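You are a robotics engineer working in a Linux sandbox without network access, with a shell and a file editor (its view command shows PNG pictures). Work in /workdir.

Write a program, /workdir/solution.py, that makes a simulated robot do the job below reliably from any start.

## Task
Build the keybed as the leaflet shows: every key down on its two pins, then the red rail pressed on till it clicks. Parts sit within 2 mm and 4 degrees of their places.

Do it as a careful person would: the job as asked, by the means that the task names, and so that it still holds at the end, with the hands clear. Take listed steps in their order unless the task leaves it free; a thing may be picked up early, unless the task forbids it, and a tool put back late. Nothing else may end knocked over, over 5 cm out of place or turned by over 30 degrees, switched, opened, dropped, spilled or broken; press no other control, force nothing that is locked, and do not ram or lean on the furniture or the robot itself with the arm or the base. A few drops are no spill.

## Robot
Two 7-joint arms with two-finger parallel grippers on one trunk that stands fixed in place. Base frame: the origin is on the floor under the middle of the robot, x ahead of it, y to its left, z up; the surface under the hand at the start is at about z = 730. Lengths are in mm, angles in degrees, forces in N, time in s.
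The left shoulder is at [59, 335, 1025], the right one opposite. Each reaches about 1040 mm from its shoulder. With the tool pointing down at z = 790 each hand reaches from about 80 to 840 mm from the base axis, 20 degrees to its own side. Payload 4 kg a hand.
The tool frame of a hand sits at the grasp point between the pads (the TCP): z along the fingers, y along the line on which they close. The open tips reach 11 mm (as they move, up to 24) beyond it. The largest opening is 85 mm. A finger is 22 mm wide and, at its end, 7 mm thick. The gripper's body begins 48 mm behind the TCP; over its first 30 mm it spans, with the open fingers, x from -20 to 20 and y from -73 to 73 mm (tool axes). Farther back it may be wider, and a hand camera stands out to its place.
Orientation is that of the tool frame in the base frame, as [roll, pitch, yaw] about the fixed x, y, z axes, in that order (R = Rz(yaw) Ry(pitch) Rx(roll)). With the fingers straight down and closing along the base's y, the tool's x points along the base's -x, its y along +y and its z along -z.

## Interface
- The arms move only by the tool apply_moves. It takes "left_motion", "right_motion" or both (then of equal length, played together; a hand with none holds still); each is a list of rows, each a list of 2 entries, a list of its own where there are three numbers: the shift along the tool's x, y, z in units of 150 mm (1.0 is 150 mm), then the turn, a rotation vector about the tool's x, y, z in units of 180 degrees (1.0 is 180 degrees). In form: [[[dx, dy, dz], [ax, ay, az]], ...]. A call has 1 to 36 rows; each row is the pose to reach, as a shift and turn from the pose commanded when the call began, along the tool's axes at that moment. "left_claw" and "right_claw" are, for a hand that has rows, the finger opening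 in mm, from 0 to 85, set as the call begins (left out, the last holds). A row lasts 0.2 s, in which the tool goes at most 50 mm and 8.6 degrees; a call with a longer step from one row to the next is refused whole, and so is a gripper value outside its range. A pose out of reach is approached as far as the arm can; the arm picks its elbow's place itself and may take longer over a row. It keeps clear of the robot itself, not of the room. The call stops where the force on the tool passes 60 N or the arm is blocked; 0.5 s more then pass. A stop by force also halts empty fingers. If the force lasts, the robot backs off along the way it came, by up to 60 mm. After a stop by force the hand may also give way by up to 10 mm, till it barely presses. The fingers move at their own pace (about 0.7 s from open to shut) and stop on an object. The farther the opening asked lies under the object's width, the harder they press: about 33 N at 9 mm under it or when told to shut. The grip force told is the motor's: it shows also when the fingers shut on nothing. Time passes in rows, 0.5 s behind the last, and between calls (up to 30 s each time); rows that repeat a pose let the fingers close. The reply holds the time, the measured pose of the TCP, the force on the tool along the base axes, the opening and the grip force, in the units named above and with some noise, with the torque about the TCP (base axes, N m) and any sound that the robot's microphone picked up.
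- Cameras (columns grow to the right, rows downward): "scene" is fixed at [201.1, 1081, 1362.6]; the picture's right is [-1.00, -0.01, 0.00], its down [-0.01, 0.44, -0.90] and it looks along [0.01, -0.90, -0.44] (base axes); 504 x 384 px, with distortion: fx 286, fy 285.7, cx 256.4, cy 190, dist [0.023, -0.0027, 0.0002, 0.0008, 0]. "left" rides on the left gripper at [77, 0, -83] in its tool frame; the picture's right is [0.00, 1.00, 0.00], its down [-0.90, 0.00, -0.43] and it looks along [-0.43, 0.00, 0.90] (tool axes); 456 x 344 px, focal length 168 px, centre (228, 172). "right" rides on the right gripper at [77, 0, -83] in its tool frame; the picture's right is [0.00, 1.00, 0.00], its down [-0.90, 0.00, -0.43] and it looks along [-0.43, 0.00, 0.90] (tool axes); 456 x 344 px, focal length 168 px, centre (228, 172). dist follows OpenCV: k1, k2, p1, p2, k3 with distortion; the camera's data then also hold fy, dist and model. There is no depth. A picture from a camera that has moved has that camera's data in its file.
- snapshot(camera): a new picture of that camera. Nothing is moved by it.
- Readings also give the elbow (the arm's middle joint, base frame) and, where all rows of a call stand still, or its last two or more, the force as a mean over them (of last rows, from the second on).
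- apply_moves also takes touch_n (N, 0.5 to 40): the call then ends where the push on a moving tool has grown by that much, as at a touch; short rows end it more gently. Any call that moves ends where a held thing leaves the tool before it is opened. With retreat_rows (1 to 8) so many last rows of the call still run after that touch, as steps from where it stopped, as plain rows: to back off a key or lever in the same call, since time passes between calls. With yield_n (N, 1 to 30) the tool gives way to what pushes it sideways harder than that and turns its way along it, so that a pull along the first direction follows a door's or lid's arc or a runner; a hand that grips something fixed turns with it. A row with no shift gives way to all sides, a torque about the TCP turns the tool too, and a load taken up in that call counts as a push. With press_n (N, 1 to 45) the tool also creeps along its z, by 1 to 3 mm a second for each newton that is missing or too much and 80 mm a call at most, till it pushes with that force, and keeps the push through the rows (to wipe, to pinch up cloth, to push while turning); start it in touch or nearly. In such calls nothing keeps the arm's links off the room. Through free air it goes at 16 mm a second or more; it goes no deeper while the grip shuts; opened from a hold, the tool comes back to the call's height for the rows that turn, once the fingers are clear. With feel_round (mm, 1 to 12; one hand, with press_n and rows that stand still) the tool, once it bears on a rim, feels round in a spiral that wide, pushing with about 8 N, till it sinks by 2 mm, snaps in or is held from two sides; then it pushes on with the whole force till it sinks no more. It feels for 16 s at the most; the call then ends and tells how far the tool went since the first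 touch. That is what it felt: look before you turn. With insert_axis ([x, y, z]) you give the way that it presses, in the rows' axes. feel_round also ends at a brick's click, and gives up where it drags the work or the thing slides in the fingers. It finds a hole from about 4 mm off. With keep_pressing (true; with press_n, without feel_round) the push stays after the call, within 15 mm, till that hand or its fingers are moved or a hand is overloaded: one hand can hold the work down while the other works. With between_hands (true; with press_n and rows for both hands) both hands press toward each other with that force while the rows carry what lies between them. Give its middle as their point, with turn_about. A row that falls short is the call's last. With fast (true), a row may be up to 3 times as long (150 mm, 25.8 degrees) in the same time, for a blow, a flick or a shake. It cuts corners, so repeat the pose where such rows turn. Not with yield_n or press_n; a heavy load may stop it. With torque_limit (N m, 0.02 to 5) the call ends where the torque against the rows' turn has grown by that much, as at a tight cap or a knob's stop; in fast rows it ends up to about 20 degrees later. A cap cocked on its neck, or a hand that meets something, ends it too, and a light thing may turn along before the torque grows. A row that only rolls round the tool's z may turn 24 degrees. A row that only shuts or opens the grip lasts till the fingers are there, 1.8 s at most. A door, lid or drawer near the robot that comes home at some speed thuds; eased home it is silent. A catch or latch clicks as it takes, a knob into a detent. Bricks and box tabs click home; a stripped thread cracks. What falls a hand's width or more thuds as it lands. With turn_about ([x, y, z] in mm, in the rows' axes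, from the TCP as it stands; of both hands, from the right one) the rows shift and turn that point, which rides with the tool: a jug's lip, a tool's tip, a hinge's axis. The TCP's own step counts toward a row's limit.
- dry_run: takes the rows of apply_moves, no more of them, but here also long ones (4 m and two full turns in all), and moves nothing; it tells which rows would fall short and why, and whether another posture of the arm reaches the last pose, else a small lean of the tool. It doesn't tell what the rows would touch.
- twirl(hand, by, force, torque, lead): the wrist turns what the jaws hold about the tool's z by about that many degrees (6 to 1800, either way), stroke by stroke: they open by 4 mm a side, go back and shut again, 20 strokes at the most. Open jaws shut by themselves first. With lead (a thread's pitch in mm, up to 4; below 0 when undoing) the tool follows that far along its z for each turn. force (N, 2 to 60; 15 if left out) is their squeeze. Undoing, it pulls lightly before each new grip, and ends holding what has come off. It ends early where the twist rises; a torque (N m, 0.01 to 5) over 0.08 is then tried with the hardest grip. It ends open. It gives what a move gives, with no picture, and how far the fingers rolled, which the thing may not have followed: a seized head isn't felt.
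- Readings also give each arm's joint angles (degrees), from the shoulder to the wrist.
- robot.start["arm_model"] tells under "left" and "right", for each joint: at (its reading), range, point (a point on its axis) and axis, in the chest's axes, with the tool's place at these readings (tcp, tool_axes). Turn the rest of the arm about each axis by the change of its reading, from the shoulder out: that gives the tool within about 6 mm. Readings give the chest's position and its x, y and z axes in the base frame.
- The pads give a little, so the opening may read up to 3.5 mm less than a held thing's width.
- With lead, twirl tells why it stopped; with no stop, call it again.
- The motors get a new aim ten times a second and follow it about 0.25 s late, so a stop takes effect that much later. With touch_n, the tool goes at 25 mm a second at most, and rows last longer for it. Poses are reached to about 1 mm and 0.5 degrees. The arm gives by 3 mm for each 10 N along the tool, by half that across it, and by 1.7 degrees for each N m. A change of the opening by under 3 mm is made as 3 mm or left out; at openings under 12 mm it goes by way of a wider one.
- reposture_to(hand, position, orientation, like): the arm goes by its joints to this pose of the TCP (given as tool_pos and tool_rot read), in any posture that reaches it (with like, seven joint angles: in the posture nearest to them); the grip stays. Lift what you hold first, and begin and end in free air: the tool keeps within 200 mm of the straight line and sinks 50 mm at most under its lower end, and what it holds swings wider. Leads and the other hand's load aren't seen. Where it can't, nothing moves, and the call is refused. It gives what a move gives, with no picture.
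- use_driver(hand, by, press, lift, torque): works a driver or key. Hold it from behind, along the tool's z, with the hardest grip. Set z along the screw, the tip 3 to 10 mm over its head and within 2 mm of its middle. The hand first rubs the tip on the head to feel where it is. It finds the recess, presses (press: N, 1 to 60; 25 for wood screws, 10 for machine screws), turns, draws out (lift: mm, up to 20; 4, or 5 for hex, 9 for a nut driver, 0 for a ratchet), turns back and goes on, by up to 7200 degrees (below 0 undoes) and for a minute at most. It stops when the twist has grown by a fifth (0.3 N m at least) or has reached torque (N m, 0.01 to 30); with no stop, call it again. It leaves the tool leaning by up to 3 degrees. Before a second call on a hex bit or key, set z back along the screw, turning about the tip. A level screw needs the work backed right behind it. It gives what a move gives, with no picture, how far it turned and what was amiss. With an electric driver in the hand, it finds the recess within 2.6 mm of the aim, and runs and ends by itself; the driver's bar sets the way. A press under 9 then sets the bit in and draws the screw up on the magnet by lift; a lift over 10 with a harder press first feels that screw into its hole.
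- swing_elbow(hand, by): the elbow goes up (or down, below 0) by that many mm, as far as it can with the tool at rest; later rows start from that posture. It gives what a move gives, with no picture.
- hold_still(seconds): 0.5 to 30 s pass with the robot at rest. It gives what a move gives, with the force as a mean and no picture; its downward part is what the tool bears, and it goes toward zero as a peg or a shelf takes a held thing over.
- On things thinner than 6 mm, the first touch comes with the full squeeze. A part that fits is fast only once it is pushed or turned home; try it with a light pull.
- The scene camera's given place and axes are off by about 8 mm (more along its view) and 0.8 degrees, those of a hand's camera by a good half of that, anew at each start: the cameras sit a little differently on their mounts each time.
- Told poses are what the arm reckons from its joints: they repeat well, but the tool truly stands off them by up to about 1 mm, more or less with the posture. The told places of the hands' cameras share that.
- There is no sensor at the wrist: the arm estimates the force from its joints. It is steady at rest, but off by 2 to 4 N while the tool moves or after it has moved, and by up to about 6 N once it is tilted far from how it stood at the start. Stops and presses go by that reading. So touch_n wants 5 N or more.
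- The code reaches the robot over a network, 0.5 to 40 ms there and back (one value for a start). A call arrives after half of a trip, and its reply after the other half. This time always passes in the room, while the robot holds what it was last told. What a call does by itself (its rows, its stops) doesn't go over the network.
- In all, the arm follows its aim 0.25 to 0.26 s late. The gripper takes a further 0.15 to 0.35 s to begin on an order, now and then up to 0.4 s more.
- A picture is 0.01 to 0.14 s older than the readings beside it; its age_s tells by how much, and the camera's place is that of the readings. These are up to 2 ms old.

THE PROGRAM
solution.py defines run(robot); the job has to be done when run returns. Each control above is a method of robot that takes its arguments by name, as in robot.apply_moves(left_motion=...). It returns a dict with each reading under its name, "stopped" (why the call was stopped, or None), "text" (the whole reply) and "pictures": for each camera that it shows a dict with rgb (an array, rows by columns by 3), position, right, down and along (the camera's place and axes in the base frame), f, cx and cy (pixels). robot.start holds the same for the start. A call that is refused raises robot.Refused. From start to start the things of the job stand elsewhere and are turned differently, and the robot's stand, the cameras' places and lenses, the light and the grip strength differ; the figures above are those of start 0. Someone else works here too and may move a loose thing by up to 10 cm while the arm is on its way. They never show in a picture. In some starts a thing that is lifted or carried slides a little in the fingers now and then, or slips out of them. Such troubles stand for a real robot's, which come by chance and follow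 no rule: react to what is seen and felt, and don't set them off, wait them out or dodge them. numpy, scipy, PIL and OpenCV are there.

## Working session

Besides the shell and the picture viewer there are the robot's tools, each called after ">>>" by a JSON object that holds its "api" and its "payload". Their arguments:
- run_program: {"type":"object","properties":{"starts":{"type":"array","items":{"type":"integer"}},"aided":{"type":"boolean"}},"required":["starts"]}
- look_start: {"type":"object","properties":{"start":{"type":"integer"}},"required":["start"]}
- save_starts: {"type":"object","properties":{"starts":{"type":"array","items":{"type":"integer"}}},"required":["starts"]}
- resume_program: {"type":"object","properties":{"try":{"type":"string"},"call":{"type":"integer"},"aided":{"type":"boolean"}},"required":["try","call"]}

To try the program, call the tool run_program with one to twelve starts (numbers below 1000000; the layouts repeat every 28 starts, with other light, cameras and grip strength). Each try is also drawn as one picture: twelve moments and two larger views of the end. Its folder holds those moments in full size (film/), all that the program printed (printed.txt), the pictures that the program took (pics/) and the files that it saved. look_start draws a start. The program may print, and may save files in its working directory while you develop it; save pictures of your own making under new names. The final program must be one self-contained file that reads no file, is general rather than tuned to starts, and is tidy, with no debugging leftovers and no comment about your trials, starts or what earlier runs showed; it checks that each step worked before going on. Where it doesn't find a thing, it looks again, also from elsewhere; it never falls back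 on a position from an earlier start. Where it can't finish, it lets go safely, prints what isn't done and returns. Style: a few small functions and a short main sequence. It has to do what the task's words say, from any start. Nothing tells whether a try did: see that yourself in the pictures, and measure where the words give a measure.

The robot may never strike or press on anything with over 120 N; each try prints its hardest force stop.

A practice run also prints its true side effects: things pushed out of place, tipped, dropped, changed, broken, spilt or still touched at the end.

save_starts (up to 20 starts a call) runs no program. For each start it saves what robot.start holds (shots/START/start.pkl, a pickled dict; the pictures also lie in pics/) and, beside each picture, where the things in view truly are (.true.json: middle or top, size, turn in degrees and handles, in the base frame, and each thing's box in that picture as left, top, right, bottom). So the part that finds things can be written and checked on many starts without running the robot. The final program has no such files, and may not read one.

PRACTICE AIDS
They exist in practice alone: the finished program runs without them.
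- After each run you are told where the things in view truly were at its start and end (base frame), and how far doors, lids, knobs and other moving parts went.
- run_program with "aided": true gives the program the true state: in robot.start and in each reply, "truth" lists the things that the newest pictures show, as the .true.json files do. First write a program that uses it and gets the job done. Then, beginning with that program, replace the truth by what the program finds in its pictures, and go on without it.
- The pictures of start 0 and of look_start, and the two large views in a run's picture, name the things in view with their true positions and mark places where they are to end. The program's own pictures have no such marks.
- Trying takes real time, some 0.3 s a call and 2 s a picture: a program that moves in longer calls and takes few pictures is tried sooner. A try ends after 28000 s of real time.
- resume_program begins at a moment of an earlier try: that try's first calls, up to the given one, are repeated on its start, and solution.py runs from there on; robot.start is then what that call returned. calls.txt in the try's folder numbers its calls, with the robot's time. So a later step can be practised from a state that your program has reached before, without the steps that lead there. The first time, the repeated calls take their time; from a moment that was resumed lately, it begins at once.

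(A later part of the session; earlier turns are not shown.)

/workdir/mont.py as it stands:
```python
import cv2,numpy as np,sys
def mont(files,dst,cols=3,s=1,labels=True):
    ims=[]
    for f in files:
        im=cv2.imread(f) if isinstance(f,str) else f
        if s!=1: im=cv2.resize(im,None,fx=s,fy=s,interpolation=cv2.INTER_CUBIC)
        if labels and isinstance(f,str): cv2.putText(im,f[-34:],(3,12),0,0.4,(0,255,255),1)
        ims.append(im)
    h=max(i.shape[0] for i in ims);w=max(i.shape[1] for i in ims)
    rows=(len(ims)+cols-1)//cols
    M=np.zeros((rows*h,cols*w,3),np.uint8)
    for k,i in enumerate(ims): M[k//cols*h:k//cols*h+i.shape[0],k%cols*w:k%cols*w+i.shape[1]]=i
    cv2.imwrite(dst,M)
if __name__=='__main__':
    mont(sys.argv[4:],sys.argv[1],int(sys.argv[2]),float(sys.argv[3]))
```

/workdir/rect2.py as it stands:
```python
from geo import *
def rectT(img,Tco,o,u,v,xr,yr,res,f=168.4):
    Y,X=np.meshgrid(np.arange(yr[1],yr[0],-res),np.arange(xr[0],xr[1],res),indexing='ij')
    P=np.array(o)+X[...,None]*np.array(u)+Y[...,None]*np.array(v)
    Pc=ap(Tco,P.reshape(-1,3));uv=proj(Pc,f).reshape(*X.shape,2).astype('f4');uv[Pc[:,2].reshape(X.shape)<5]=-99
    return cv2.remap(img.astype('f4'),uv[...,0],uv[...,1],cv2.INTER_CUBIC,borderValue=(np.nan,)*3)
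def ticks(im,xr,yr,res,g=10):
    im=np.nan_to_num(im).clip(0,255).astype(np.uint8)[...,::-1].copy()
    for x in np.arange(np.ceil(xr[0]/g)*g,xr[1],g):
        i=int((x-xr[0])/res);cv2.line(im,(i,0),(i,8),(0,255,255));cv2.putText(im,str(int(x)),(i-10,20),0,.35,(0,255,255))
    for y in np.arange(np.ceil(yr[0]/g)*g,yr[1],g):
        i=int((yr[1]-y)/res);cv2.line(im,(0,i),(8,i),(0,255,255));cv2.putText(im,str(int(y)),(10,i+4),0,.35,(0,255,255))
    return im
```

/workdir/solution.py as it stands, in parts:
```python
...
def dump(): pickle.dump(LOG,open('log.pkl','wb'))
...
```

```bash
cd /workdir && ls && cat lib0.py && cat geo.py
```

```text
fitframe.py
fitkeys.py
framefit.pkl
geo.py
keyfit.pkl
lay.py
lib0.py
mont.py
ortho.py
pics
rect.py
rect2.py
runs
shots
solution.py
start0
stats.py
up.py
v
import numpy as np, cv2, pickle, time
from scipy.spatial.transform import Rotation as Rot
def down(yaw=0,pitch=0,roll=0):
    return (Rot.from_euler('z',yaw,degrees=True)*Rot.from_euler('y',-pitch,degrees=True)*Rot.from_euler('x',roll,degrees=True)).as_matrix()@np.diag([-1.,1,-1])
class Hand:
    def __init__(s,robot,side):
        s.robot,s.side=robot,side; s.a=np.zeros(3); s.take(robot.start)
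    def take(s,r):
        s.r=r; s.p=np.array(r[s.side+'_tool_pos'],float); s.R=Rot.from_euler('xyz',r[s.side+'_tool_rot'],degrees=True).as_matrix()
        s.F=np.array(r[s.side+'_contact_force']); s.open=r[s.side+'_opening']; s.q=r[s.side+'_joint angles']
        a=Rot.from_matrix(s.R@np.diag([-1.,1,-1])).as_euler('ZYX',degrees=True)*[1,-1,1]
        a[0]+=360*np.round((s.a[0]-a[0])/360); s.a=a
        return r
    def move(s,p=None,a=None,claw=None,step=40,hold=0,**kw):
        p=s.p if p is None else np.array(p,float); a=s.a if a is None else np.array((list(a)+[0,0])[:3],float)
        while True:
            n=max(1,int(np.ceil(max(np.linalg.norm(p-s.p)/step,np.linalg.norm(a-s.a)/7.5))))
            m=min(n,22)
            rows=[[list(s.R.T@(p-s.p)*k/n/150),list(Rot.from_matrix(s.R.T@down(*(s.a+(a-s.a)*k/n))).as_rotvec(degrees=True)/180)] for k in range(1,m+1)]
            rows+= [rows[-1]]*hold
            arg={s.side+'_motion':rows}
            if claw is not None: arg[s.side+'_claw']=claw
            s.a=s.a+(a-s.a)*m/n/2
            r=s.take(s.robot.apply_moves(**arg,**kw))
            if n<=22 or r['stopped']: return r
    def snap(s):
        r=s.robot.snapshot(camera=s.side)
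        return r['pictures'][s.side]
    def cam_at(s,c,a,**kw):
        return s.move(np.array(c)-down(*a)@np.array([77,0,-83.]),a,**kw)
LOG=[]
def keep(name,h,pic=None):
    pic=pic or h.snap()
    LOG.append(dict(name=name,pic=pic,p=h.p.copy(),R=h.R.copy(),a=h.a.copy(),side=h.side,open=h.open,q=h.q))
def dump(): pickle.dump(LOG,open('log.pkl','wb'))
import numpy as np,cv2,pickle,itertools
from scipy.spatial.transform import Rotation as Rot
from scipy.optimize import least_squares
from mont import mont
def pose(p=(0,0,0),w=(0,0,0)):
    T=np.eye(4);T[:3,:3]=Rot.from_rotvec(w,degrees=True).as_matrix();T[:3,3]=p;return T
def ap(T,P): return P@T[:3,:3].T+T[:3,3]
inv=np.linalg.inv
def camT(p):
    T=np.eye(4);T[:3,:3]=Rot.from_matrix(np.array([p['right'],p['down'],p['along']]).T).as_matrix();T[:3,3]=p['position'];return T
def toolT(l):
    T=np.eye(4);T[:3,:3]=l['R'];T[:3,3]=l['p'];return T
MOUNT=np.eye(4);MOUNT[:3,:3]=np.array([[0,1,0],[-.90283,0,-.43],[-.43,0,.90283]]).T;MOUNT[:3,3]=[77,0,-83]
def proj(P,f=168.4): return P[:,:2]/P[:,2:]*f+[227.5,171.5]
def inside(B,P): return ((P[:,None]>B[None,:,:,0])&(P[:,None]<B[None,:,:,1])).all(2)
def edges(B,sp=2.5,margin=1.0):
    B=np.array(B,float).reshape(-1,3,2);out=[]
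    for i,b in enumerate(B):
        for ax in range(3):
            o=[a for a in range(3) if a!=ax];Ln=b[ax,1]-b[ax,0]
            if Ln<3.5: continue
            n=max(1,int((Ln-2*margin)/sp));t=(margin+(np.arange(n)+.5)/n*(Ln-2*margin))/Ln
            for s in itertools.product((0,1),repeat=2):
                fr=np.zeros((n,3));fr[:,ax]=t;fr[:,o]=s;P=b[:,0]+fr*(b[:,1]-b[:,0])
                cnt=0
                for q in itertools.product((-.05,.05),repeat=2):
                    d=np.zeros(3);d[o]=q;cnt=cnt+inside(B,P+d).any(1)
                for k in np.nonzero(cnt==1)[0]: out.append([i,ax,*fr[k]])
    return np.array(out)
def points(B,E):
    B=np.array(B,float).reshape(-1,3,2);b=B[E[:,0].astype(int)]
    return b[:,:,0]+E[:,2:]*(b[:,:,1]-b[:,:,0]),np.eye(3)[E[:,1].astype(int)]
def hidden(B,P,c):
    B=np.array(B,float).reshape(-1,3,2)+[.03,-.03];d=c-P;d[abs(d)<1e-9]=1e-9
    t=(B[None]-P[:,None,:,None])/d[:,None,:,None]
    lo=t.min(3).max(2);hi=t.max(3).min(2)
    return ((hi>lo)&(hi>0)&(lo<1)).any(1)
def grip_boxes(op):
    h=op/2;tip=tipz(op);out=[]
    for s in (-1,1):
        for b in ([-13,13,h-1,h+12,tip-42,tip+3],[-22,22,h+1,max(h+35,60),-90,tip-32],[-22,22,h+20,80,-100,-35]):
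            out.append([b[0],b[1],*sorted((s*b[2],s*b[3])),b[4],b[5]])
    return out+[[-38,38,-50,50,-150,-68]]
def tipz(op): return 24-13*(op/85)**2.5
def measure(img,uv,n,r):
    s=np.arange(-r-1.5,r+1.51,.5);t=np.c_[n[:,1],-n[:,0]]
    G=uv[:,None,None]+n[:,None,None]*s[None,:,None,None]+t[:,None,None]*np.array([-1.5,-.5,.5,1.5])[None,None,:,None]
    G=G.reshape(len(uv),-1,2).astype('f4')
    pr=cv2.remap(img,G[...,0],G[...,1],cv2.INTER_CUBIC).reshape(len(uv),len(s),4,3).mean(2)
    g=np.linalg.norm(pr[:,2:]-pr[:,:-2],axis=2);s=s[1:-1]
    pk=(g[:,1:-1]>=g[:,2:])&(g[:,1:-1]>=g[:,:-2])
    k=(g[:,1:-1]*pk*np.exp(-.5*(s[1:-1]/r*1.3)**2)).argmax(1)+1;i=np.arange(len(k))
    a,b,c=g[i,k-1],g[i,k],g[i,k+1]
    return s[k]+.25*(a-c)/np.minimum(a-2*b+c,-1e-6),b*pk[i,k-1]
def observe(img,P,Tn,Tco,vis,r,sep=2.5,f=168.4):
    Pc=ap(Tco,P);vis=vis&(Pc[:,2]>15);uv=proj(Pc,f);vis&=(uv>4).all(1)&(uv<[451,339]).all(1)
    idx=np.nonzero(vis)[0]
    if len(idx)<3: return idx[:0],np.zeros((0,2)),np.zeros((0,2)),np.zeros(0)
    uv=uv[idx];t=proj(ap(Tco,P[idx]+Tn[idx]*.1),f)-uv;t/=np.linalg.norm(t,axis=1)[:,None]+1e-12;n=np.c_[-t[:,1],t[:,0]]
    D=uv[None]-uv[:,None];dn=abs((D*n[:,None]).sum(2));dt=abs((D*t[:,None]).sum(2))
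    crowd=((dn>.25)&(dn<sep)&(dt<3)).any(1)
    off,g=measure(img,uv,n,r);ok=~crowd&(g>4)
    return idx[ok],(uv+n*off[:,None])[ok],n[ok],(g/(g+15))[ok]
def draw(img,uvs,s=3,box=None):
    im=cv2.resize(np.clip(img,0,255).astype(np.uint8)[...,::-1],None,fx=s,fy=s,interpolation=cv2.INTER_CUBIC)
    for uv,c in uvs:
        for u,v in uv:
            if abs(u)<1e4 and abs(v)<1e4: cv2.circle(im,(int(((u+.5)*s-.5)*16),int(((v+.5)*s-.5)*16)),10,c,-1,cv2.LINE_AA,4)
    return im if box is None else im[box[1]*s:box[3]*s,box[0]*s:box[2]*s]
```

```bash
cd /workdir && cat solution.py | tail -60; cat fitframe.py; cat stats.py; ls runs; ls shots/0 shots/0/pics
```

```text
import numpy as np, cv2, pickle, time
from scipy.spatial.transform import Rotation as Rot
def down(yaw=0,pitch=0,roll=0):
    return (Rot.from_euler('z',yaw,degrees=True)*Rot.from_euler('y',-pitch,degrees=True)*Rot.from_euler('x',roll,degrees=True)).as_matrix()@np.diag([-1.,1,-1])
class Hand:
    def __init__(s,robot,side):
        s.robot,s.side=robot,side; s.a=np.zeros(3); s.take(robot.start)
    def take(s,r):
        s.r=r; s.p=np.array(r[s.side+'_tool_pos'],float); s.R=Rot.from_euler('xyz',r[s.side+'_tool_rot'],degrees=True).as_matrix()
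        s.F=np.array(r[s.side+'_contact_force']); s.open=r[s.side+'_opening']; s.q=r[s.side+'_joint angles']
        a=Rot.from_matrix(s.R@np.diag([-1.,1,-1])).as_euler('ZYX',degrees=True)*[1,-1,1]
        a[0]+=360*np.round((s.a[0]-a[0])/360); s.a=a
        return r
    def move(s,p=None,a=None,claw=None,step=40,hold=0,**kw):
        p=s.p if p is None else np.array(p,float); a=s.a if a is None else np.array((list(a)+[0,0])[:3],float)
        while True:
            n=max(1,int(np.ceil(max(np.linalg.norm(p-s.p)/step,np.linalg.norm(a-s.a)/7.5))))
            m=min(n,22)
            rows=[[list(s.R.T@(p-s.p)*k/n/150),list(Rot.from_matrix(s.R.T@down(*(s.a+(a-s.a)*k/n))).as_rotvec(degrees=True)/180)] for k in range(1,m+1)]
            rows+= [rows[-1]]*hold
            arg={s.side+'_motion':rows}
            if claw is not None: arg[s.side+'_claw']=claw
            s.a=s.a+(a-s.a)*m/n/2
            r=s.take(s.robot.apply_moves(**arg,**kw))
            if n<=22 or r['stopped']: return r
    def snap(s):
        r=s.robot.snapshot(camera=s.side)
        return r['pictures'][s.side]
    def cam_at(s,c,a,**kw):
        return s.move(np.array(c)-down(*a)@np.array([77,0,-83.]),a,**kw)
LOG=[]
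def keep(name,h,pic=None):
    pic=pic or h.snap()
    LOG.append(dict(name=name,pic=pic,p=h.p.copy(),R=h.R.copy(),a=h.a.copy(),side=h.side,open=h.open,q=h.q))
def dump(): pickle.dump(LOG,open('log.pkl','wb'))
def run(robot):
    L,R=Hand(robot,'left'),Hand(robot,'right')
    L.move([350,450,1000])
    H=R
    for op,lean in ((0,0),(13,0),(22,0),(30,0),(45,0),(13,15),(13,-15),(13,30),(13,-30)):
        H.move([530,-110,790],[0,lean],claw=op,hold=4); H.move([530,-110,764],[0,lean]); F0=H.F[2]
        r=H.move([530,-110,740],step=1,touch_n=5); z1,f1=H.p[2],H.F[2]-F0
        print(op,lean,H.open,r['stopped'],z1,round(f1,1),end=' | ')
        H.move(H.p-[0,0,2.5],hold=2); z2,f2=H.p[2],H.F[2]-F0
        print(z2,round(f2,1),'zero at',round(z2+f2*(z1-z2)/(f2-f1),2))
    H.move([530,-110,830],[0,0],claw=26)
    c=np.array([621,-304])
    for z in (777,773,768,764):
        H.move([*c,800],[-17,0],claw=26);H.move([*c,z],hold=1);H.move(claw=0,hold=5);print(z,H.p,H.open,H.r['right_finger_force']);H.move(claw=20,hold=3);print(H.open)
    H.move([*c,850])
    a=np.radians(-86);c=np.array([656,8])+103.5*np.array([np.cos(a),np.sin(a)])
    H.move([*c,850],[4,0],claw=26);H.move([*c,770],step=10,touch_n=6);print(H.r['stopped']);H.move(claw=0,hold=5);print(H.open,H.F)
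    for i in range(3):
        H.move(H.p+[0,-20,0],step=5);print(H.p,H.a,H.F,H.r['right_moment'])
    H.move(claw=26,hold=4);H.move(H.p+[0,0,80])
    c=c+[0,-60]
    H.move([*c,770],step=10,touch_n=6);H.move(claw=0,hold=5);H.move(H.p+[0,120,0],step=5);print(H.p,H.a,H.F,H.r['right_moment']);H.move(claw=26,hold=4);H.move(H.p+[0,0,80])
    print(H.r['text'])
from geo import *
import sys
from scipy.sparse import lil_matrix
L=[l for l in pickle.load(open('runs/006_start25/log.pkl','rb')) if l['name']=='frame']
par=dict(zb=8,zc=23,xi=95,xo=112,yf=-79,yb=79,cf=-64.3,cb=77,zf=12.5,f1=-50.5,f2=-30.5,f3=-8.5,f4=11.5,f5=51.3,f6=71.3,g1=19,g2=43.5,zg=9,xg=93,px=103.5,py=65.5,pw=3,pz=33,xb=112)
def boxes(p):
    g=type('',(),p)
    return [[-g.xb,g.xb,g.yf,g.yb,0,g.zb],[-g.xo,-g.xi,g.cf,g.cb,g.zb,g.zc],[g.xi,g.xo,g.cf,g.cb,g.zb,g.zc],[-g.xi,g.xi,g.f1,g.f2,g.zb,g.zf],[-g.xi,g.xi,g.f3,g.f4,g.zb,g.zf],[-g.xi,g.xi,g.f5,g.f6,g.zb,g.zf],[-g.xg,g.xg,g.g1,g.g2,g.zb,g.zg],
    [g.px-g.pw,g.px+g.pw,g.py-g.pw,g.py+g.pw,g.zc,g.pz],[-g.px-g.pw,-g.px+g.pw,g.py-g.pw,g.py+g.pw,g.zc,g.pz]]
keys=list(par);N=len(L);nk=len(keys)
E=edges(boxes(par),4)
imgs=[cv2.GaussianBlur(l['pic']['rgb'].astype('f4'),(0,0),.5) for l in L]
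x0=np.r_[list(par.values()),np.zeros(12),np.zeros(4),0,np.zeros(6*N)];x=x0.copy()
mode=sys.argv[1]
base=[camT(l['pic']) if mode=='cam' else toolT(l)@MOUNT for l in L]
def unpack(x):
    B=boxes(dict(zip(keys,x[:nk])));he={'right':pose(x[nk:nk+3],x[nk+3:nk+6]),'left':pose(x[nk+6:nk+9],x[nk+9:nk+12])}
    F=pose(np.array([623,-81,730])+x[nk+12:nk+15],[0,0,-89+x[nk+15]]);v=x[nk+17:].reshape(N,6)
    return B,[base[i]@he[l['side']]@pose(v[i,:3],v[i,3:]) for i,l in enumerate(L)],F,168.4+x[nk+16]
for it,r in enumerate((7,6,4,3,2,2,1.5,1.5,1.5)):
    B,C,F,f=unpack(x);P,Tn=points(B,E);obs=[]
    for l,img,c in zip(L,imgs,C):
        Tco=inv(c)@F;Tto=MOUNT@Tco
        vis=~hidden(B,P,inv(Tco)[:3,3])&~hidden(grip_boxes(l['open']),ap(Tto,P),MOUNT[:3,3])
        obs.append(observe(img,P,Tn,Tco,vis,r,sep=2.2 if r<=2 else 0,f=f))
    sg=np.r_[np.full(nk,.1 if it<2 else 3),[5]*3+[.6]*3,[5]*3+[.6]*3,[3,3,.01,1],.01 if len(sys.argv)<3 else 3,np.tile([.6,.6,.6,.15,.15,.15],N)*(1 if it>2 else .1)]
    def res(x):
        B,C,F,f=unpack(x);P,_=points(B,E)
        return np.concatenate([((proj(ap(inv(c)@F,P[o[0]]),f)-o[1])*o[2]).sum(1) for c,o in zip(C,obs)])
    w0=np.concatenate([o[3] for o in obs]);r0=res(x);J=np.array([(res(x+1e-3*e)-r0)/1e-3 for e in np.eye(len(x))]).T
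    d=np.zeros(len(x))
    for k in range(8):
        w=w0**2/(1+((r0+J@d)/(r/5))**2)**1.5/.3**2
        d=-np.linalg.solve(J.T@(J*w[:,None])+np.diag(sg**-2.),J.T@(w*r0)+(x-x0)/sg**2)
    x+=d;print(it,len(r0),np.median(abs(res(x))))
print({k:round(float(v),2) for k,v in zip(keys,x)});print(x[nk:nk+17].round(2));v=x[nk+17:].reshape(N,6);print(v[:13].std(0).round(2),v[13:].std(0).round(2))
B,C,F,f=unpack(x);P,_=points(B,E)
pickle.dump((B,C,F,f,x[nk:nk+12]),open('framefit.pkl','wb'))
mont([draw(imgs[i],[(proj(ap(inv(C[i])@F,P[obs[i][0]]),f),(0,255,255))],2) for i in (0,2,5,8)],'v/a.png',2)
import json,pickle,numpy as np
def truth(s):
    T={}
    for c in ('scene','left','right'):
        for t in json.load(open(f'shots/{s}/pics/000_{c}.true.json'))['things']:
            T[(t['name'],tuple(t['centre']))]=t
    return list(T.values())
if __name__=='__main__':
  allp={}
  for s in range(28):
    st=pickle.load(open(f'shots/{s}/start.pkl','rb'))
    T=truth(s)
    fr=[t for t in T if t['name']=='keybed frame'][0]
    ra=[t for t in T if t['name']=='key rail'][0]
    print(s,len(T),'frame',fr['centre'],fr['yaw'],'rail',ra['centre'],ra['yaw'],'f',st['pictures']['left']['f'],st['pictures']['right']['f'],st['left_tool_pos'],st['right_tool_pos'],st['chest position'], st['pictures']['left']['rgb'].shape)
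    for t in T: allp.setdefault(t['name'],[]).append(t['centre']+[t.get('yaw',0),t.get('tilt',0)]+t.get('size',[0,0,0]))
  for k,v in allp.items():
    v=np.array(v);print(k,len(v),v.min(0),v.max(0))
003_start2
004_start0
005_start0
006_start25
007_start25
008_start0
shots/0:
pics
start.pkl

shots/0/pics:
000_left.json
000_left.png
000_left.true.json
000_right.json
000_right.png
000_right.true.json
000_scene.json
000_scene.png
000_scene.true.json
```

```bash
cd /workdir && ls start0/pics v; cat fitkeys.py; cat mont.py; python3 stats.py | cut -c1-220
```

```text
start0/pics:
000_left.json
000_left.png
000_right.json
000_right.png
000_scene.json
000_scene.png

v:
a.png
b.png
c.png
from rect2 import *
from stats import truth
A=pickle.load(open('runs/006_start25/log.pkl','rb'))
FB,FC,FF,f,he=pickle.load(open('framefit.pkl','rb'))
HE={'right':pose(he[:3],he[3:6]),'left':pose(he[6:9],he[9:12])}
L=[l for l in A if l['name']!='frame']+[l for l in A if l['name']=='frame' and l['a'][1]<-10]
T=[t for t in truth(25) if 'key' in t['name'] and 'frame' not in t['name']]
names=['low c','d','e','f','g','a','b','high c']
tc=np.r_[-94+14.1*np.array([.5,2.5,4.5]),-23.5+94/7*np.array([.5,2.5,4.5,6.5]),82.25]-(np.arange(8)-3.5)*23.5
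tw=np.array([14.1]*3+[94/7]*4+[23.5])
par=dict(gap=1.2,y0=-67.5,y1=-19,y2=47.5,y3=67.5,h=17,ht=10,dtab=0,bw=6,by0=-43,by1=-37,by2=22.5,by3=43,bh=28,bht=10,bh1=17,bw2=4.8,rl=112,rw=12,rh=18,**{f'o{i}':0 for i in range(7)})
def boxes(p,t):
    g=type('',(),p);n=t['name']
    if 'rail' in n: return [[-g.rl,g.rl,-g.rw,g.rw,0,g.rh]]
    if 'black' in n: return [[-g.bw,g.bw,g.by0,g.by2,0,g.bh1],[-g.bw,g.bw,g.by2,g.by3,0,g.bht],[-g.bw2,g.bw2,g.by1,g.by2,g.bh1,g.bh]]
    i=names.index(n[:-10]);w=(tw[i]-g.gap)/2;W=(23.5-g.gap)/2;c=tc[i]+p.get(f'o{i}',0)*(i in(1,4,5))
    return [[-W,W,g.y0,g.y1,0,g.h],[c-w,c+w,g.y1,g.y2,0,g.h],[c-w,c+w,g.y2,g.y3,0,g.ht]]
keys=list(par);nk=len(keys);N=len(L);M=len(T)
E=[edges(boxes(par,t),2.5) for t in T]
imgs=[cv2.GaussianBlur(l['pic']['rgb'].astype('f4'),(0,0),.5) for l in L]
x0=np.r_[list(par.values()),np.zeros(3*M),np.zeros(6*N)];x=x0.copy()
base=[toolT(l)@MOUNT@HE[l['side']] for l in L]
def unpack(x):
    p=dict(zip(keys,x));o=x[nk:nk+3*M].reshape(M,3);v=x[nk+3*M:].reshape(N,6)
    return [boxes(p,t) for t in T],[pose([t['centre'][0]+a[0],t['centre'][1]+a[1],729.15],[0,0,t['yaw']+a[2]]) for t,a in zip(T,o)],[b@pose(a[:3],a[3:]) for b,a in zip(base,v)]
for it,r in enumerate((5,5,4,3,2,1.5,1.5)):
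    B,O,C=unpack(x);obs=[]
    for i,(l,img,c) in enumerate(zip(L,imgs,C)):
      for j in range(M):
        if np.linalg.norm(O[j][:3,3]-c[:3,3])>210: continue
        P,Tn=points(B[j],E[j]);Tco=inv(c)@O[j]
        vis=~hidden(grip_boxes(l['open']),ap(MOUNT@HE[l['side']]@Tco,P),(MOUNT@HE[l['side']])[:3,3])
        for k in range(M):
            if np.linalg.norm(O[j][:3,3]-O[k][:3,3])<150: vis&=~hidden(B[k],ap(inv(O[k])@O[j],P),(inv(O[k])@c)[:3,3])
        obs.append((i,j,*observe(img,P,Tn,Tco,vis,r,sep=2.5 if r<=2 else 0)))
    sg=np.r_[np.full(nk,.1 if it<1 else 3),np.ones(3*M),np.tile([.3,.3,.3,.05,.05,.05],N)]
    def res(x):
        B,O,C=unpack(x);P=[points(b,e)[0] for b,e in zip(B,E)];Ci=[inv(c) for c in C]
        return np.concatenate([((proj(ap(Ci[i]@O[j],P[j][k]))-uv)*n).sum(1) for i,j,k,uv,n,w in obs])
    w0=np.concatenate([o[5] for o in obs]);r0=res(x);J=np.array([(res(x+1e-3*e)-r0)/1e-3 for e in np.eye(len(x))]).T
    d=np.zeros(len(x))
    for k in range(6):
        w=w0**2/(1+((r0+J@d)/(r/5))**2)**1.5/.3**2
        d=-np.linalg.solve(J.T@(J*w[:,None])+np.diag(sg**-2.),J.T@(w*r0)+(x-x0)/sg**2)
    x+=d;print(it,len(r0),np.median(abs(res(x))))
print({k:round(float(v),2) for k,v in zip(keys,x)});print(x[nk:nk+3*M].reshape(M,3).round(1).tolist())
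B,O,C=unpack(x);pickle.dump((B,O,C),open('keyfit.pkl','wb'))
out=[];xr,yr=(-75,75),(-16,16)
for j,t in enumerate(T):
    if 'rail' in t['name']: continue
    near=sorted(range(N),key=lambda i:np.linalg.norm((inv(O[j])@C[i])[:3,3]*[2,1,1]))[:4]
    for z in ((17,10) if 'black' not in t['name'] else (28,10)):
        st=np.array([rectT(L[i]['pic']['rgb'],inv(C[i])@O[j],[0,0,z],[0,1,0],[-1,0,0],xr,yr,.16) for i in near])
        m=np.nanmedian(st,0)
        out.append(ticks(m if 'black' not in t['name'] else m*3,xr,yr,.16))
mont(out[:16],'v/b.png',2)
import cv2,numpy as np,sys
def mont(files,dst,cols=3,s=1,labels=True):
    ims=[]
    for f in files:
        im=cv2.imread(f) if isinstance(f,str) else f
        if s!=1: im=cv2.resize(im,None,fx=s,fy=s,interpolation=cv2.INTER_CUBIC)
        if labels and isinstance(f,str): cv2.putText(im,f[-34:],(3,12),0,0.4,(0,255,255),1)
        ims.append(im)
    h=max(i.shape[0] for i in ims);w=max(i.shape[1] for i in ims)
    rows=(len(ims)+cols-1)//cols
    M=np.zeros((rows*h,cols*w,3),np.uint8)
    for k,i in enumerate(ims): M[k//cols*h:k//cols*h+i.shape[0],k%cols*w:k%cols*w+i.shape[1]]=i
    cv2.imwrite(dst,M)
if __name__=='__main__':
    mont(sys.argv[4:],sys.argv[1],int(sys.argv[2]),float(sys.argv[3]))
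0 16 frame [656.0, 8.0, 747.0] -86.0 rail [631.0, -215.0, 739.0] -1.0 f 168.4 168.4 [489.0, 237.0, 1044.4] [445.5, -113.7, 1065.9] [-0.0, -0.2, 1025.0] (344, 456, 3)
1 16 frame [639.0, -180.0, 747.0] -90.0 rail [643.0, -445.0, 739.0] -84.0 f 168.4 168.4 [456.7, 53.8, 1018.7] [533.1, -477.7, 979.9] [-0.0, -0.0, 1024.7] (344, 456, 3)
2 16 frame [661.0, -135.0, 747.0] -63.0 rail [521.0, -404.0, 739.0] 18.0 f 168.4 168.4 [538.7, 73.3, 1046.9] [496.9, -321.2, 1000.3] [0.1, 0.1, 1024.8] (344, 456, 3)
3 16 frame [691.0, -23.0, 747.0] -90.0 rail [700.0, -336.0, 739.0] 126.0 f 168.4 168.4 [481.9, 251.2, 1026.3] [446.5, -108.1, 1059.0] [0.0, -0.2, 1024.9] (344, 456, 3)
4 16 frame [649.0, 10.0, 747.0] -90.0 rail [735.0, -297.0, 739.0] -82.0 f 168.4 168.4 [494.9, 224.3, 1063.4] [527.7, -125.2, 1028.9] [0.1, -0.1, 1024.9] (344, 456, 3)
5 16 frame [729.0, -181.0, 747.0] -89.0 rail [744.0, -482.0, 739.0] -40.0 f 168.4 168.4 [448.1, 103.2, 1046.0] [577.2, -413.2, 981.2] [0.1, 0.2, 1024.9] (344, 456, 3)
6 16 frame [663.0, -162.0, 747.0] -85.0 rail [699.0, -336.0, 739.0] -4.0 f 168.4 168.4 [519.9, 160.2, 997.5] [491.9, -231.2, 984.7] [-0.0, 0.0, 1024.8] (344, 456, 3)
7 16 frame [687.0, -48.0, 747.0] -83.0 rail [762.0, -349.0, 739.0] 104.0 f 168.4 168.4 [491.7, 230.6, 986.2] [492.7, -230.1, 1022.2] [0.2, -0.0, 1024.9] (344, 456, 3)
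8 16 frame [680.0, -84.0, 747.0] -90.0 rail [727.0, -384.0, 739.0] -164.0 f 168.4 168.4 [505.5, 198.7, 1040.1] [493.1, -228.7, 999.9] [0.1, -0.1, 1024.7] (344, 456, 3)
9 16 frame [731.0, -160.0, 747.0] -89.0 rail [730.0, -414.0, 739.0] 103.0 f 168.4 168.4 [513.2, 179.3, 1042.6] [489.6, -236.4, 979.3] [-0.1, 0.0, 1024.8] (344, 456, 3)
10 16 frame [689.0, -105.0, 747.0] 90.0 rail [693.0, -277.0, 739.0] 180.0 f 168.4 168.4 [516.8, 167.2, 1008.9] [415.9, -196.3, 1076.1] [-0.1, -0.0, 1024.8] (344, 456, 3)
11 16 frame [711.0, -4.0, 747.0] -93.0 rail [677.0, -310.0, 739.0] 154.0 f 168.4 168.4 [514.9, 172.8, 1016.3] [502.6, -206.3, 1031.3] [-0.0, -0.0, 1024.8] (344, 456, 3)
12 16 frame [659.0, -163.0, 747.0] -98.0 rail [657.0, -428.0, 739.0] -149.0 f 168.4 168.4 [457.6, 43.9, 992.9] [534.4, -432.1, 970.5] [0.1, 0.2, 1024.8] (344, 456, 3)
13 16 frame [708.0, -88.0, 747.0] -94.0 rail [626.0, -351.0, 739.0] 168.0 f 168.4 168.4 [420.4, 187.2, 1073.6] [483.7, -247.0, 1073.0] [-0.2, -0.1, 1025.0] (344, 456, 3)
14 16 frame [663.0, -46.0, 747.0] 8.0 rail [629.0, -350.0, 739.0] 173.0 f 168.4 168.4 [423.1, 179.4, 1073.4] [493.7, -227.3, 999.0] [-0.1, -0.3, 1024.7] (344, 456, 3)
15 16 frame [693.0, -117.0, 747.0] 90.0 rail [716.0, -350.0, 739.0] -52.0 f 168.4 168.4 [420.1, 187.9, 1074.6] [502.6, -207.6, 1005.5] [0.1, -0.1, 1024.8] (344, 456, 3)
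16 16 frame [655.0, -35.0, 747.0] 3.0 rail [473.0, -344.0, 739.0] 0.0 f 168.4 168.4 [483.1, 248.5, 1077.7] [481.0, -253.8, 1015.3] [0.0, -0.1, 1024.7] (344, 456, 3)
17 16 frame [635.0, -211.0, 747.0] -95.0 rail [668.0, -453.0, 739.0] 127.0 f 168.4 168.4 [505.6, 200.8, 1044.7] [464.2, -282.7, 1068.8] [0.1, -0.1, 1024.9] (344, 456, 3)
18 16 frame [737.0, -13.0, 747.0] -80.0 rail [634.0, -304.0, 739.0] 75.0 f 168.4 168.4 [476.6, 261.0, 1078.0] [433.7, -151.9, 1076.9] [0.1, 0.1, 1024.8] (344, 456, 3)
19 16 frame [671.0, -102.0, 747.0] -76.0 rail [649.0, -379.0, 739.0] 55.0 f 168.4 168.4 [519.4, 160.4, 997.1] [481.8, -251.9, 1048.1] [-0.2, -0.0, 1024.7] (344, 456, 3)
20 16 frame [693.0, -35.0, 747.0] -88.0 rail [734.0, -304.0, 739.0] 86.0 f 168.4 168.4 [510.9, 185.2, 1017.1] [536.5, -258.2, 990.3] [0.1, 0.0, 1024.7] (344, 456, 3)
21 16 frame [718.0, -19.0, 747.0] -75.0 rail [742.0, -284.0, 739.0] -90.0 f 168.4 168.4 [476.6, 262.9, 1054.4] [445.9, -114.9, 1071.9] [-0.1, -0.0, 1024.9] (344, 456, 3)
22 16 frame [721.0, -158.0, 747.0] -80.0 rail [618.0, -426.0, 739.0] 5.0 f 168.4 168.4 [374.2, 32.2, 1020.5] [469.8, -414.7, 1063.3] [-0.0, 0.1, 1024.9] (344, 456, 3)
23 16 frame [663.0, -81.0, 747.0] -85.0 rail [583.0, -392.0, 739.0] 177.0 f 168.4 168.4 [531.4, 113.7, 974.1] [475.2, -263.7, 1022.4] [-0.1, -0.1, 1024.6] (344, 456, 3)
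24 16 frame [733.0, 36.0, 747.0] -97.0 rail [739.0, -203.0, 739.0] -5.0 f 168.4 168.4 [528.5, 337.3, 988.7] [437.1, -142.5, 1049.4] [0.3, 0.0, 1024.8] (344, 456, 3)
25 16 frame [623.0, -81.0, 747.0] -89.0 rail [688.0, -358.0, 739.0] 60.0 f 168.4 168.4 [514.9, 175.2, 1023.3] [509.3, -286.7, 1018.9] [0.0, 0.2, 1024.7] (344, 456, 3)
26 16 frame [680.0, -62.0, 747.0] -92.0 rail [589.0, -359.0, 739.0] -28.0 f 168.4 168.4 [519.1, 160.9, 991.2] [507.0, -196.4, 1018.5] [0.2, 0.0, 1025.0] (344, 456, 3)
27 16 frame [764.0, -244.0, 747.0] -174.0 rail [719.0, -385.0, 739.0] -2.0 f 168.4 168.4 [449.2, 96.5, 1038.3] [520.6, -384.9, 1034.9] [-0.1, 0.1, 1024.7] (344, 456, 3)
keybed frame 28 [ 623. -244.  747. -174.    0.  224.  158.   34.] [764.  36. 747.  90.   0. 224. 158.  34.]
low c piano key 28 [ 358. -281.  738. -111.    0.   22.  135.   17.] [809.  10. 738. 174.   0.  22. 135.  17.]
black piano key 140 [ 355. -503.  744. -178.    0.   12.   86.   28.] [861. 355. 744. 175.   0.  12.  86.  28.]
d piano key 28 [ 371. -234.  738. -101.    0.   22.  135.   17.] [675. 317. 738. 178.   0.  22. 135.  17.]
e piano key 28 [ 418. -466.  738. -165.    0.   22.  135.   17.] [727. -78. 738. 107.   0.  22. 135.  17.]
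f piano key 28 [ 439. -332.  738. -151.    0.   22.  135.   17.] [703. 146. 738.  97.   0.  22. 135.  17.]
g piano key 28 [ 407. -403.  738. -141.    0.   22.  135.   17.] [ 701. -135.  738.  177.    0.   22.  135.   17.]
a piano key 28 [ 375.  -43.  738. -178.    0.   22.  135.   17.] [763. 328. 738. 168.   0.  22. 135.  17.]
b piano key 28 [ 365. -509.  738. -103.    0.   22.  135.   17.] [775. -45. 738. 177.   0.  22. 135.  17.]
high c piano key 28 [ 393. -263.  738. -177.    0.   22.  135.   17.] [781. 292. 738. 138.   0.  22. 135.  17.]
key rail 28 [ 473. -482.  739. -164.    0.  224.   24.   18.] [ 762. -203.  739.  180.    0.  224.   24.   18.]
bent model leg 10 [566. 285. 769. -70.   0.  24.  44.  79.] [616. 435. 769. -70.   0.  24.  44.  79.]
brown mailer left inner wall 10 [ 495. -550.  731.    0.    0.    0.    0.    0.] [ 595. -400.  731.    0.    0.    0.    0.    0.]
claw arm 8 [505. 301. 759. -75.   0.  34.  55.  58.] [505. 451. 759. -75.   0.  34.  55.  58.]
```

View /workdir/runs/008_start0/film.png

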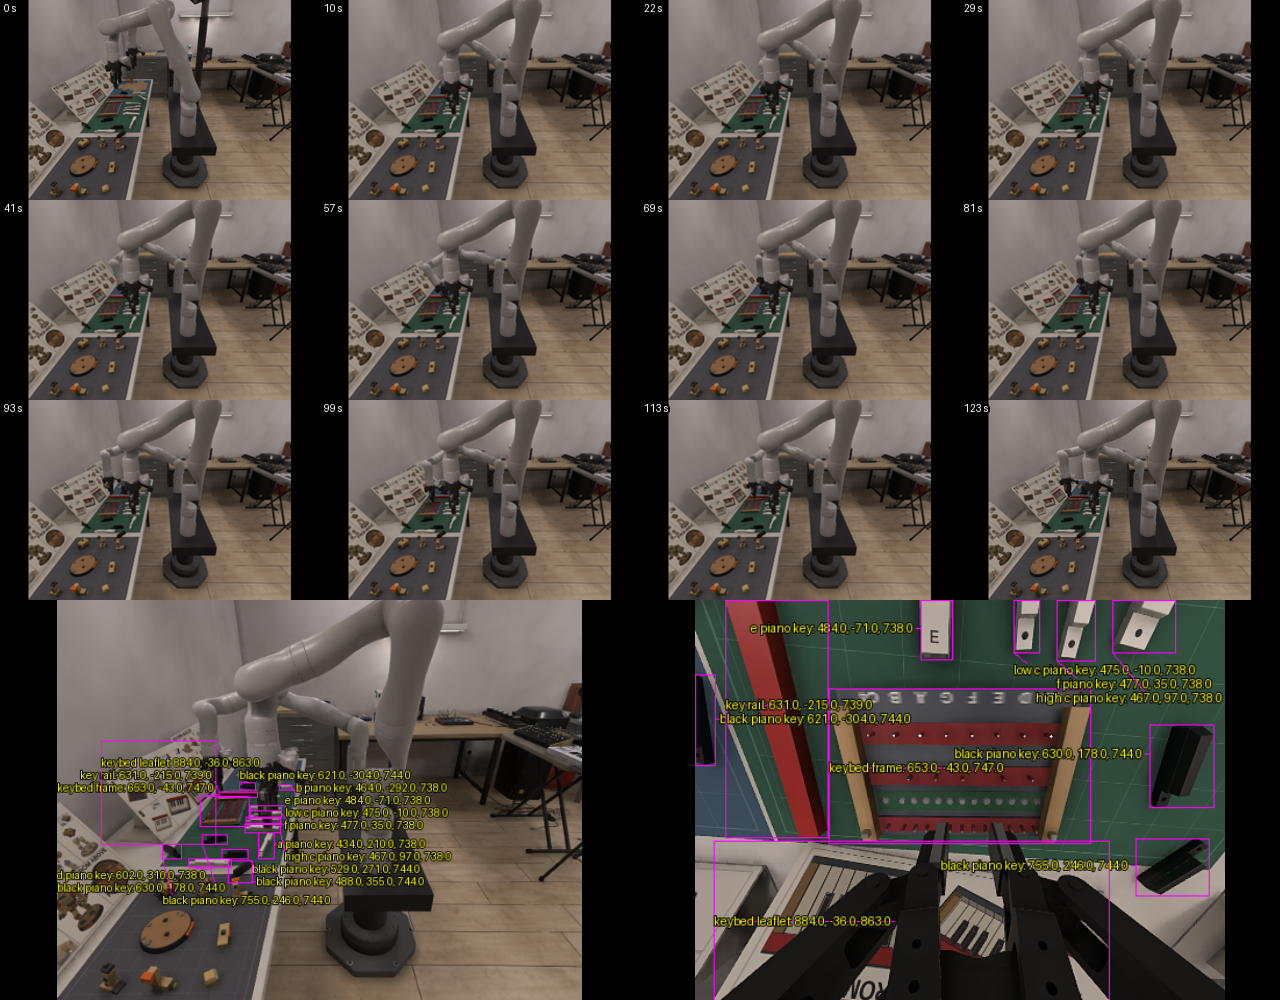

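```bash
mkdir -p /workdir/old /workdir/src && cd /workdir && cp solution.py old/explore8.py && cat > src/a_base.py <<'EOF'
import itertools

import cv2
import numpy as np
from numpy.linalg import inv, norm
from scipy.optimize import linear_sum_assignment
from scipy.spatial.transform import Rotation

TABLE = 730.0
TOOL = np.diag([-1.0, 1, -1, 1])


def pose(x=0, y=0, z=0, yaw=0, lean=0, roll=0):
    T = np.eye(4)
    T[:3, :3] = Rotation.from_euler("ZYX", [yaw, -lean, roll], degrees=True).as_matrix()
    T[:3, 3] = x, y, z
    return T


def coords(T):
    return np.r_[T[:3, 3], Rotation.from_matrix(T[:3, :3]).as_euler("ZYX", degrees=True) * [1, -1, 1]]


def apply(T, points):
    return np.asarray(points, float) @ T[:3, :3].T + T[:3, 3]


def wrap(angle):
    return (angle + 180) % 360 - 180
EOF
cat > src/collect.py <<'EOF'
import pickle,time
class Arm:
    def __init__(self, robot, side):
        self.robot, self.side = robot, side
        self.sign = 1 if side == "left" else -1
        self.read(robot.start)
        self.aim = coords(self.hand)
        pic = robot.start["pictures"][side]
        camera = np.eye(4)
        camera[:3, :3] = Rotation.from_matrix(np.transpose([pic["right"], pic["down"], pic["along"]])).as_matrix()
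        camera[:3, 3] = pic["position"]
        self.eye = inv(self.hand) @ camera
    def read(self, reply):
        roll, pitch, yaw = reply[self.side + "_tool_rot"]
        self.hand = pose(*reply[self.side + "_tool_pos"], yaw, -pitch, roll) @ TOOL
        self.opening = reply[self.side + "_opening"]
        self.reply=reply
    def move(self, goal, claw=None):
        goal=np.array(goal,float)
        n=int(max(norm((goal-self.aim)[:3])/40,norm((goal-self.aim)[3:])/7.5))+1
        path=list(np.linspace(self.aim,goal,n+1)[1:])+[goal]
        for i in range(0,len(path),22):
            steps=[inv(pose(*self.aim)@TOOL)@pose(*p)@TOOL for p in path[i:i+22]]
            rows=[[(s[:3,3]/150).tolist(),(Rotation.from_matrix(s[:3,:3]).as_rotvec()/np.pi).tolist()] for s in steps]
            self.read(self.robot.apply_moves(**{self.side+'_motion':rows}))
            self.aim=path[i:i+22][-1]
        e=coords(inv(pose(*self.aim))@self.hand)
        if abs(e).max()>1.5 or self.reply['stopped']: print(self.side,goal,e.round(1),self.reply['stopped'],self.reply[self.side+'_joint angles'])
SURVEY=[(560,130,900,0,-10),(700,130,900,0,15),(720,400,900,0,15),(560,400,900,0,-10),(650,260,900,90,0),(480,260,900,180,0),(420,110,900,90,0),(420,400,900,90,0)]
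def run(robot):
    L,R=Arm(robot,'left'),Arm(robot,'right');log=[]
    R.move([400,-450,1000,0,0,0])
    for A in (L,R):
        for x,y,z,yaw,lean in SURVEY:
            A.move([x,y*A.sign,z,yaw*A.sign,lean,0])
            pic=robot.snapshot(camera=A.side)['pictures'][A.side]
            log.append(dict(side=A.side,hand=A.hand,eye=A.eye,opening=A.opening,pic=pic,aim=A.aim,q=A.reply[A.side+'_joint angles']))
        A.move([400,450*A.sign,1000,0,0,0])
    pickle.dump(log,open('log.pkl','wb'))
EOF
cat src/a_base.py src/collect.py > solution.py
```

```text
(no output)
```

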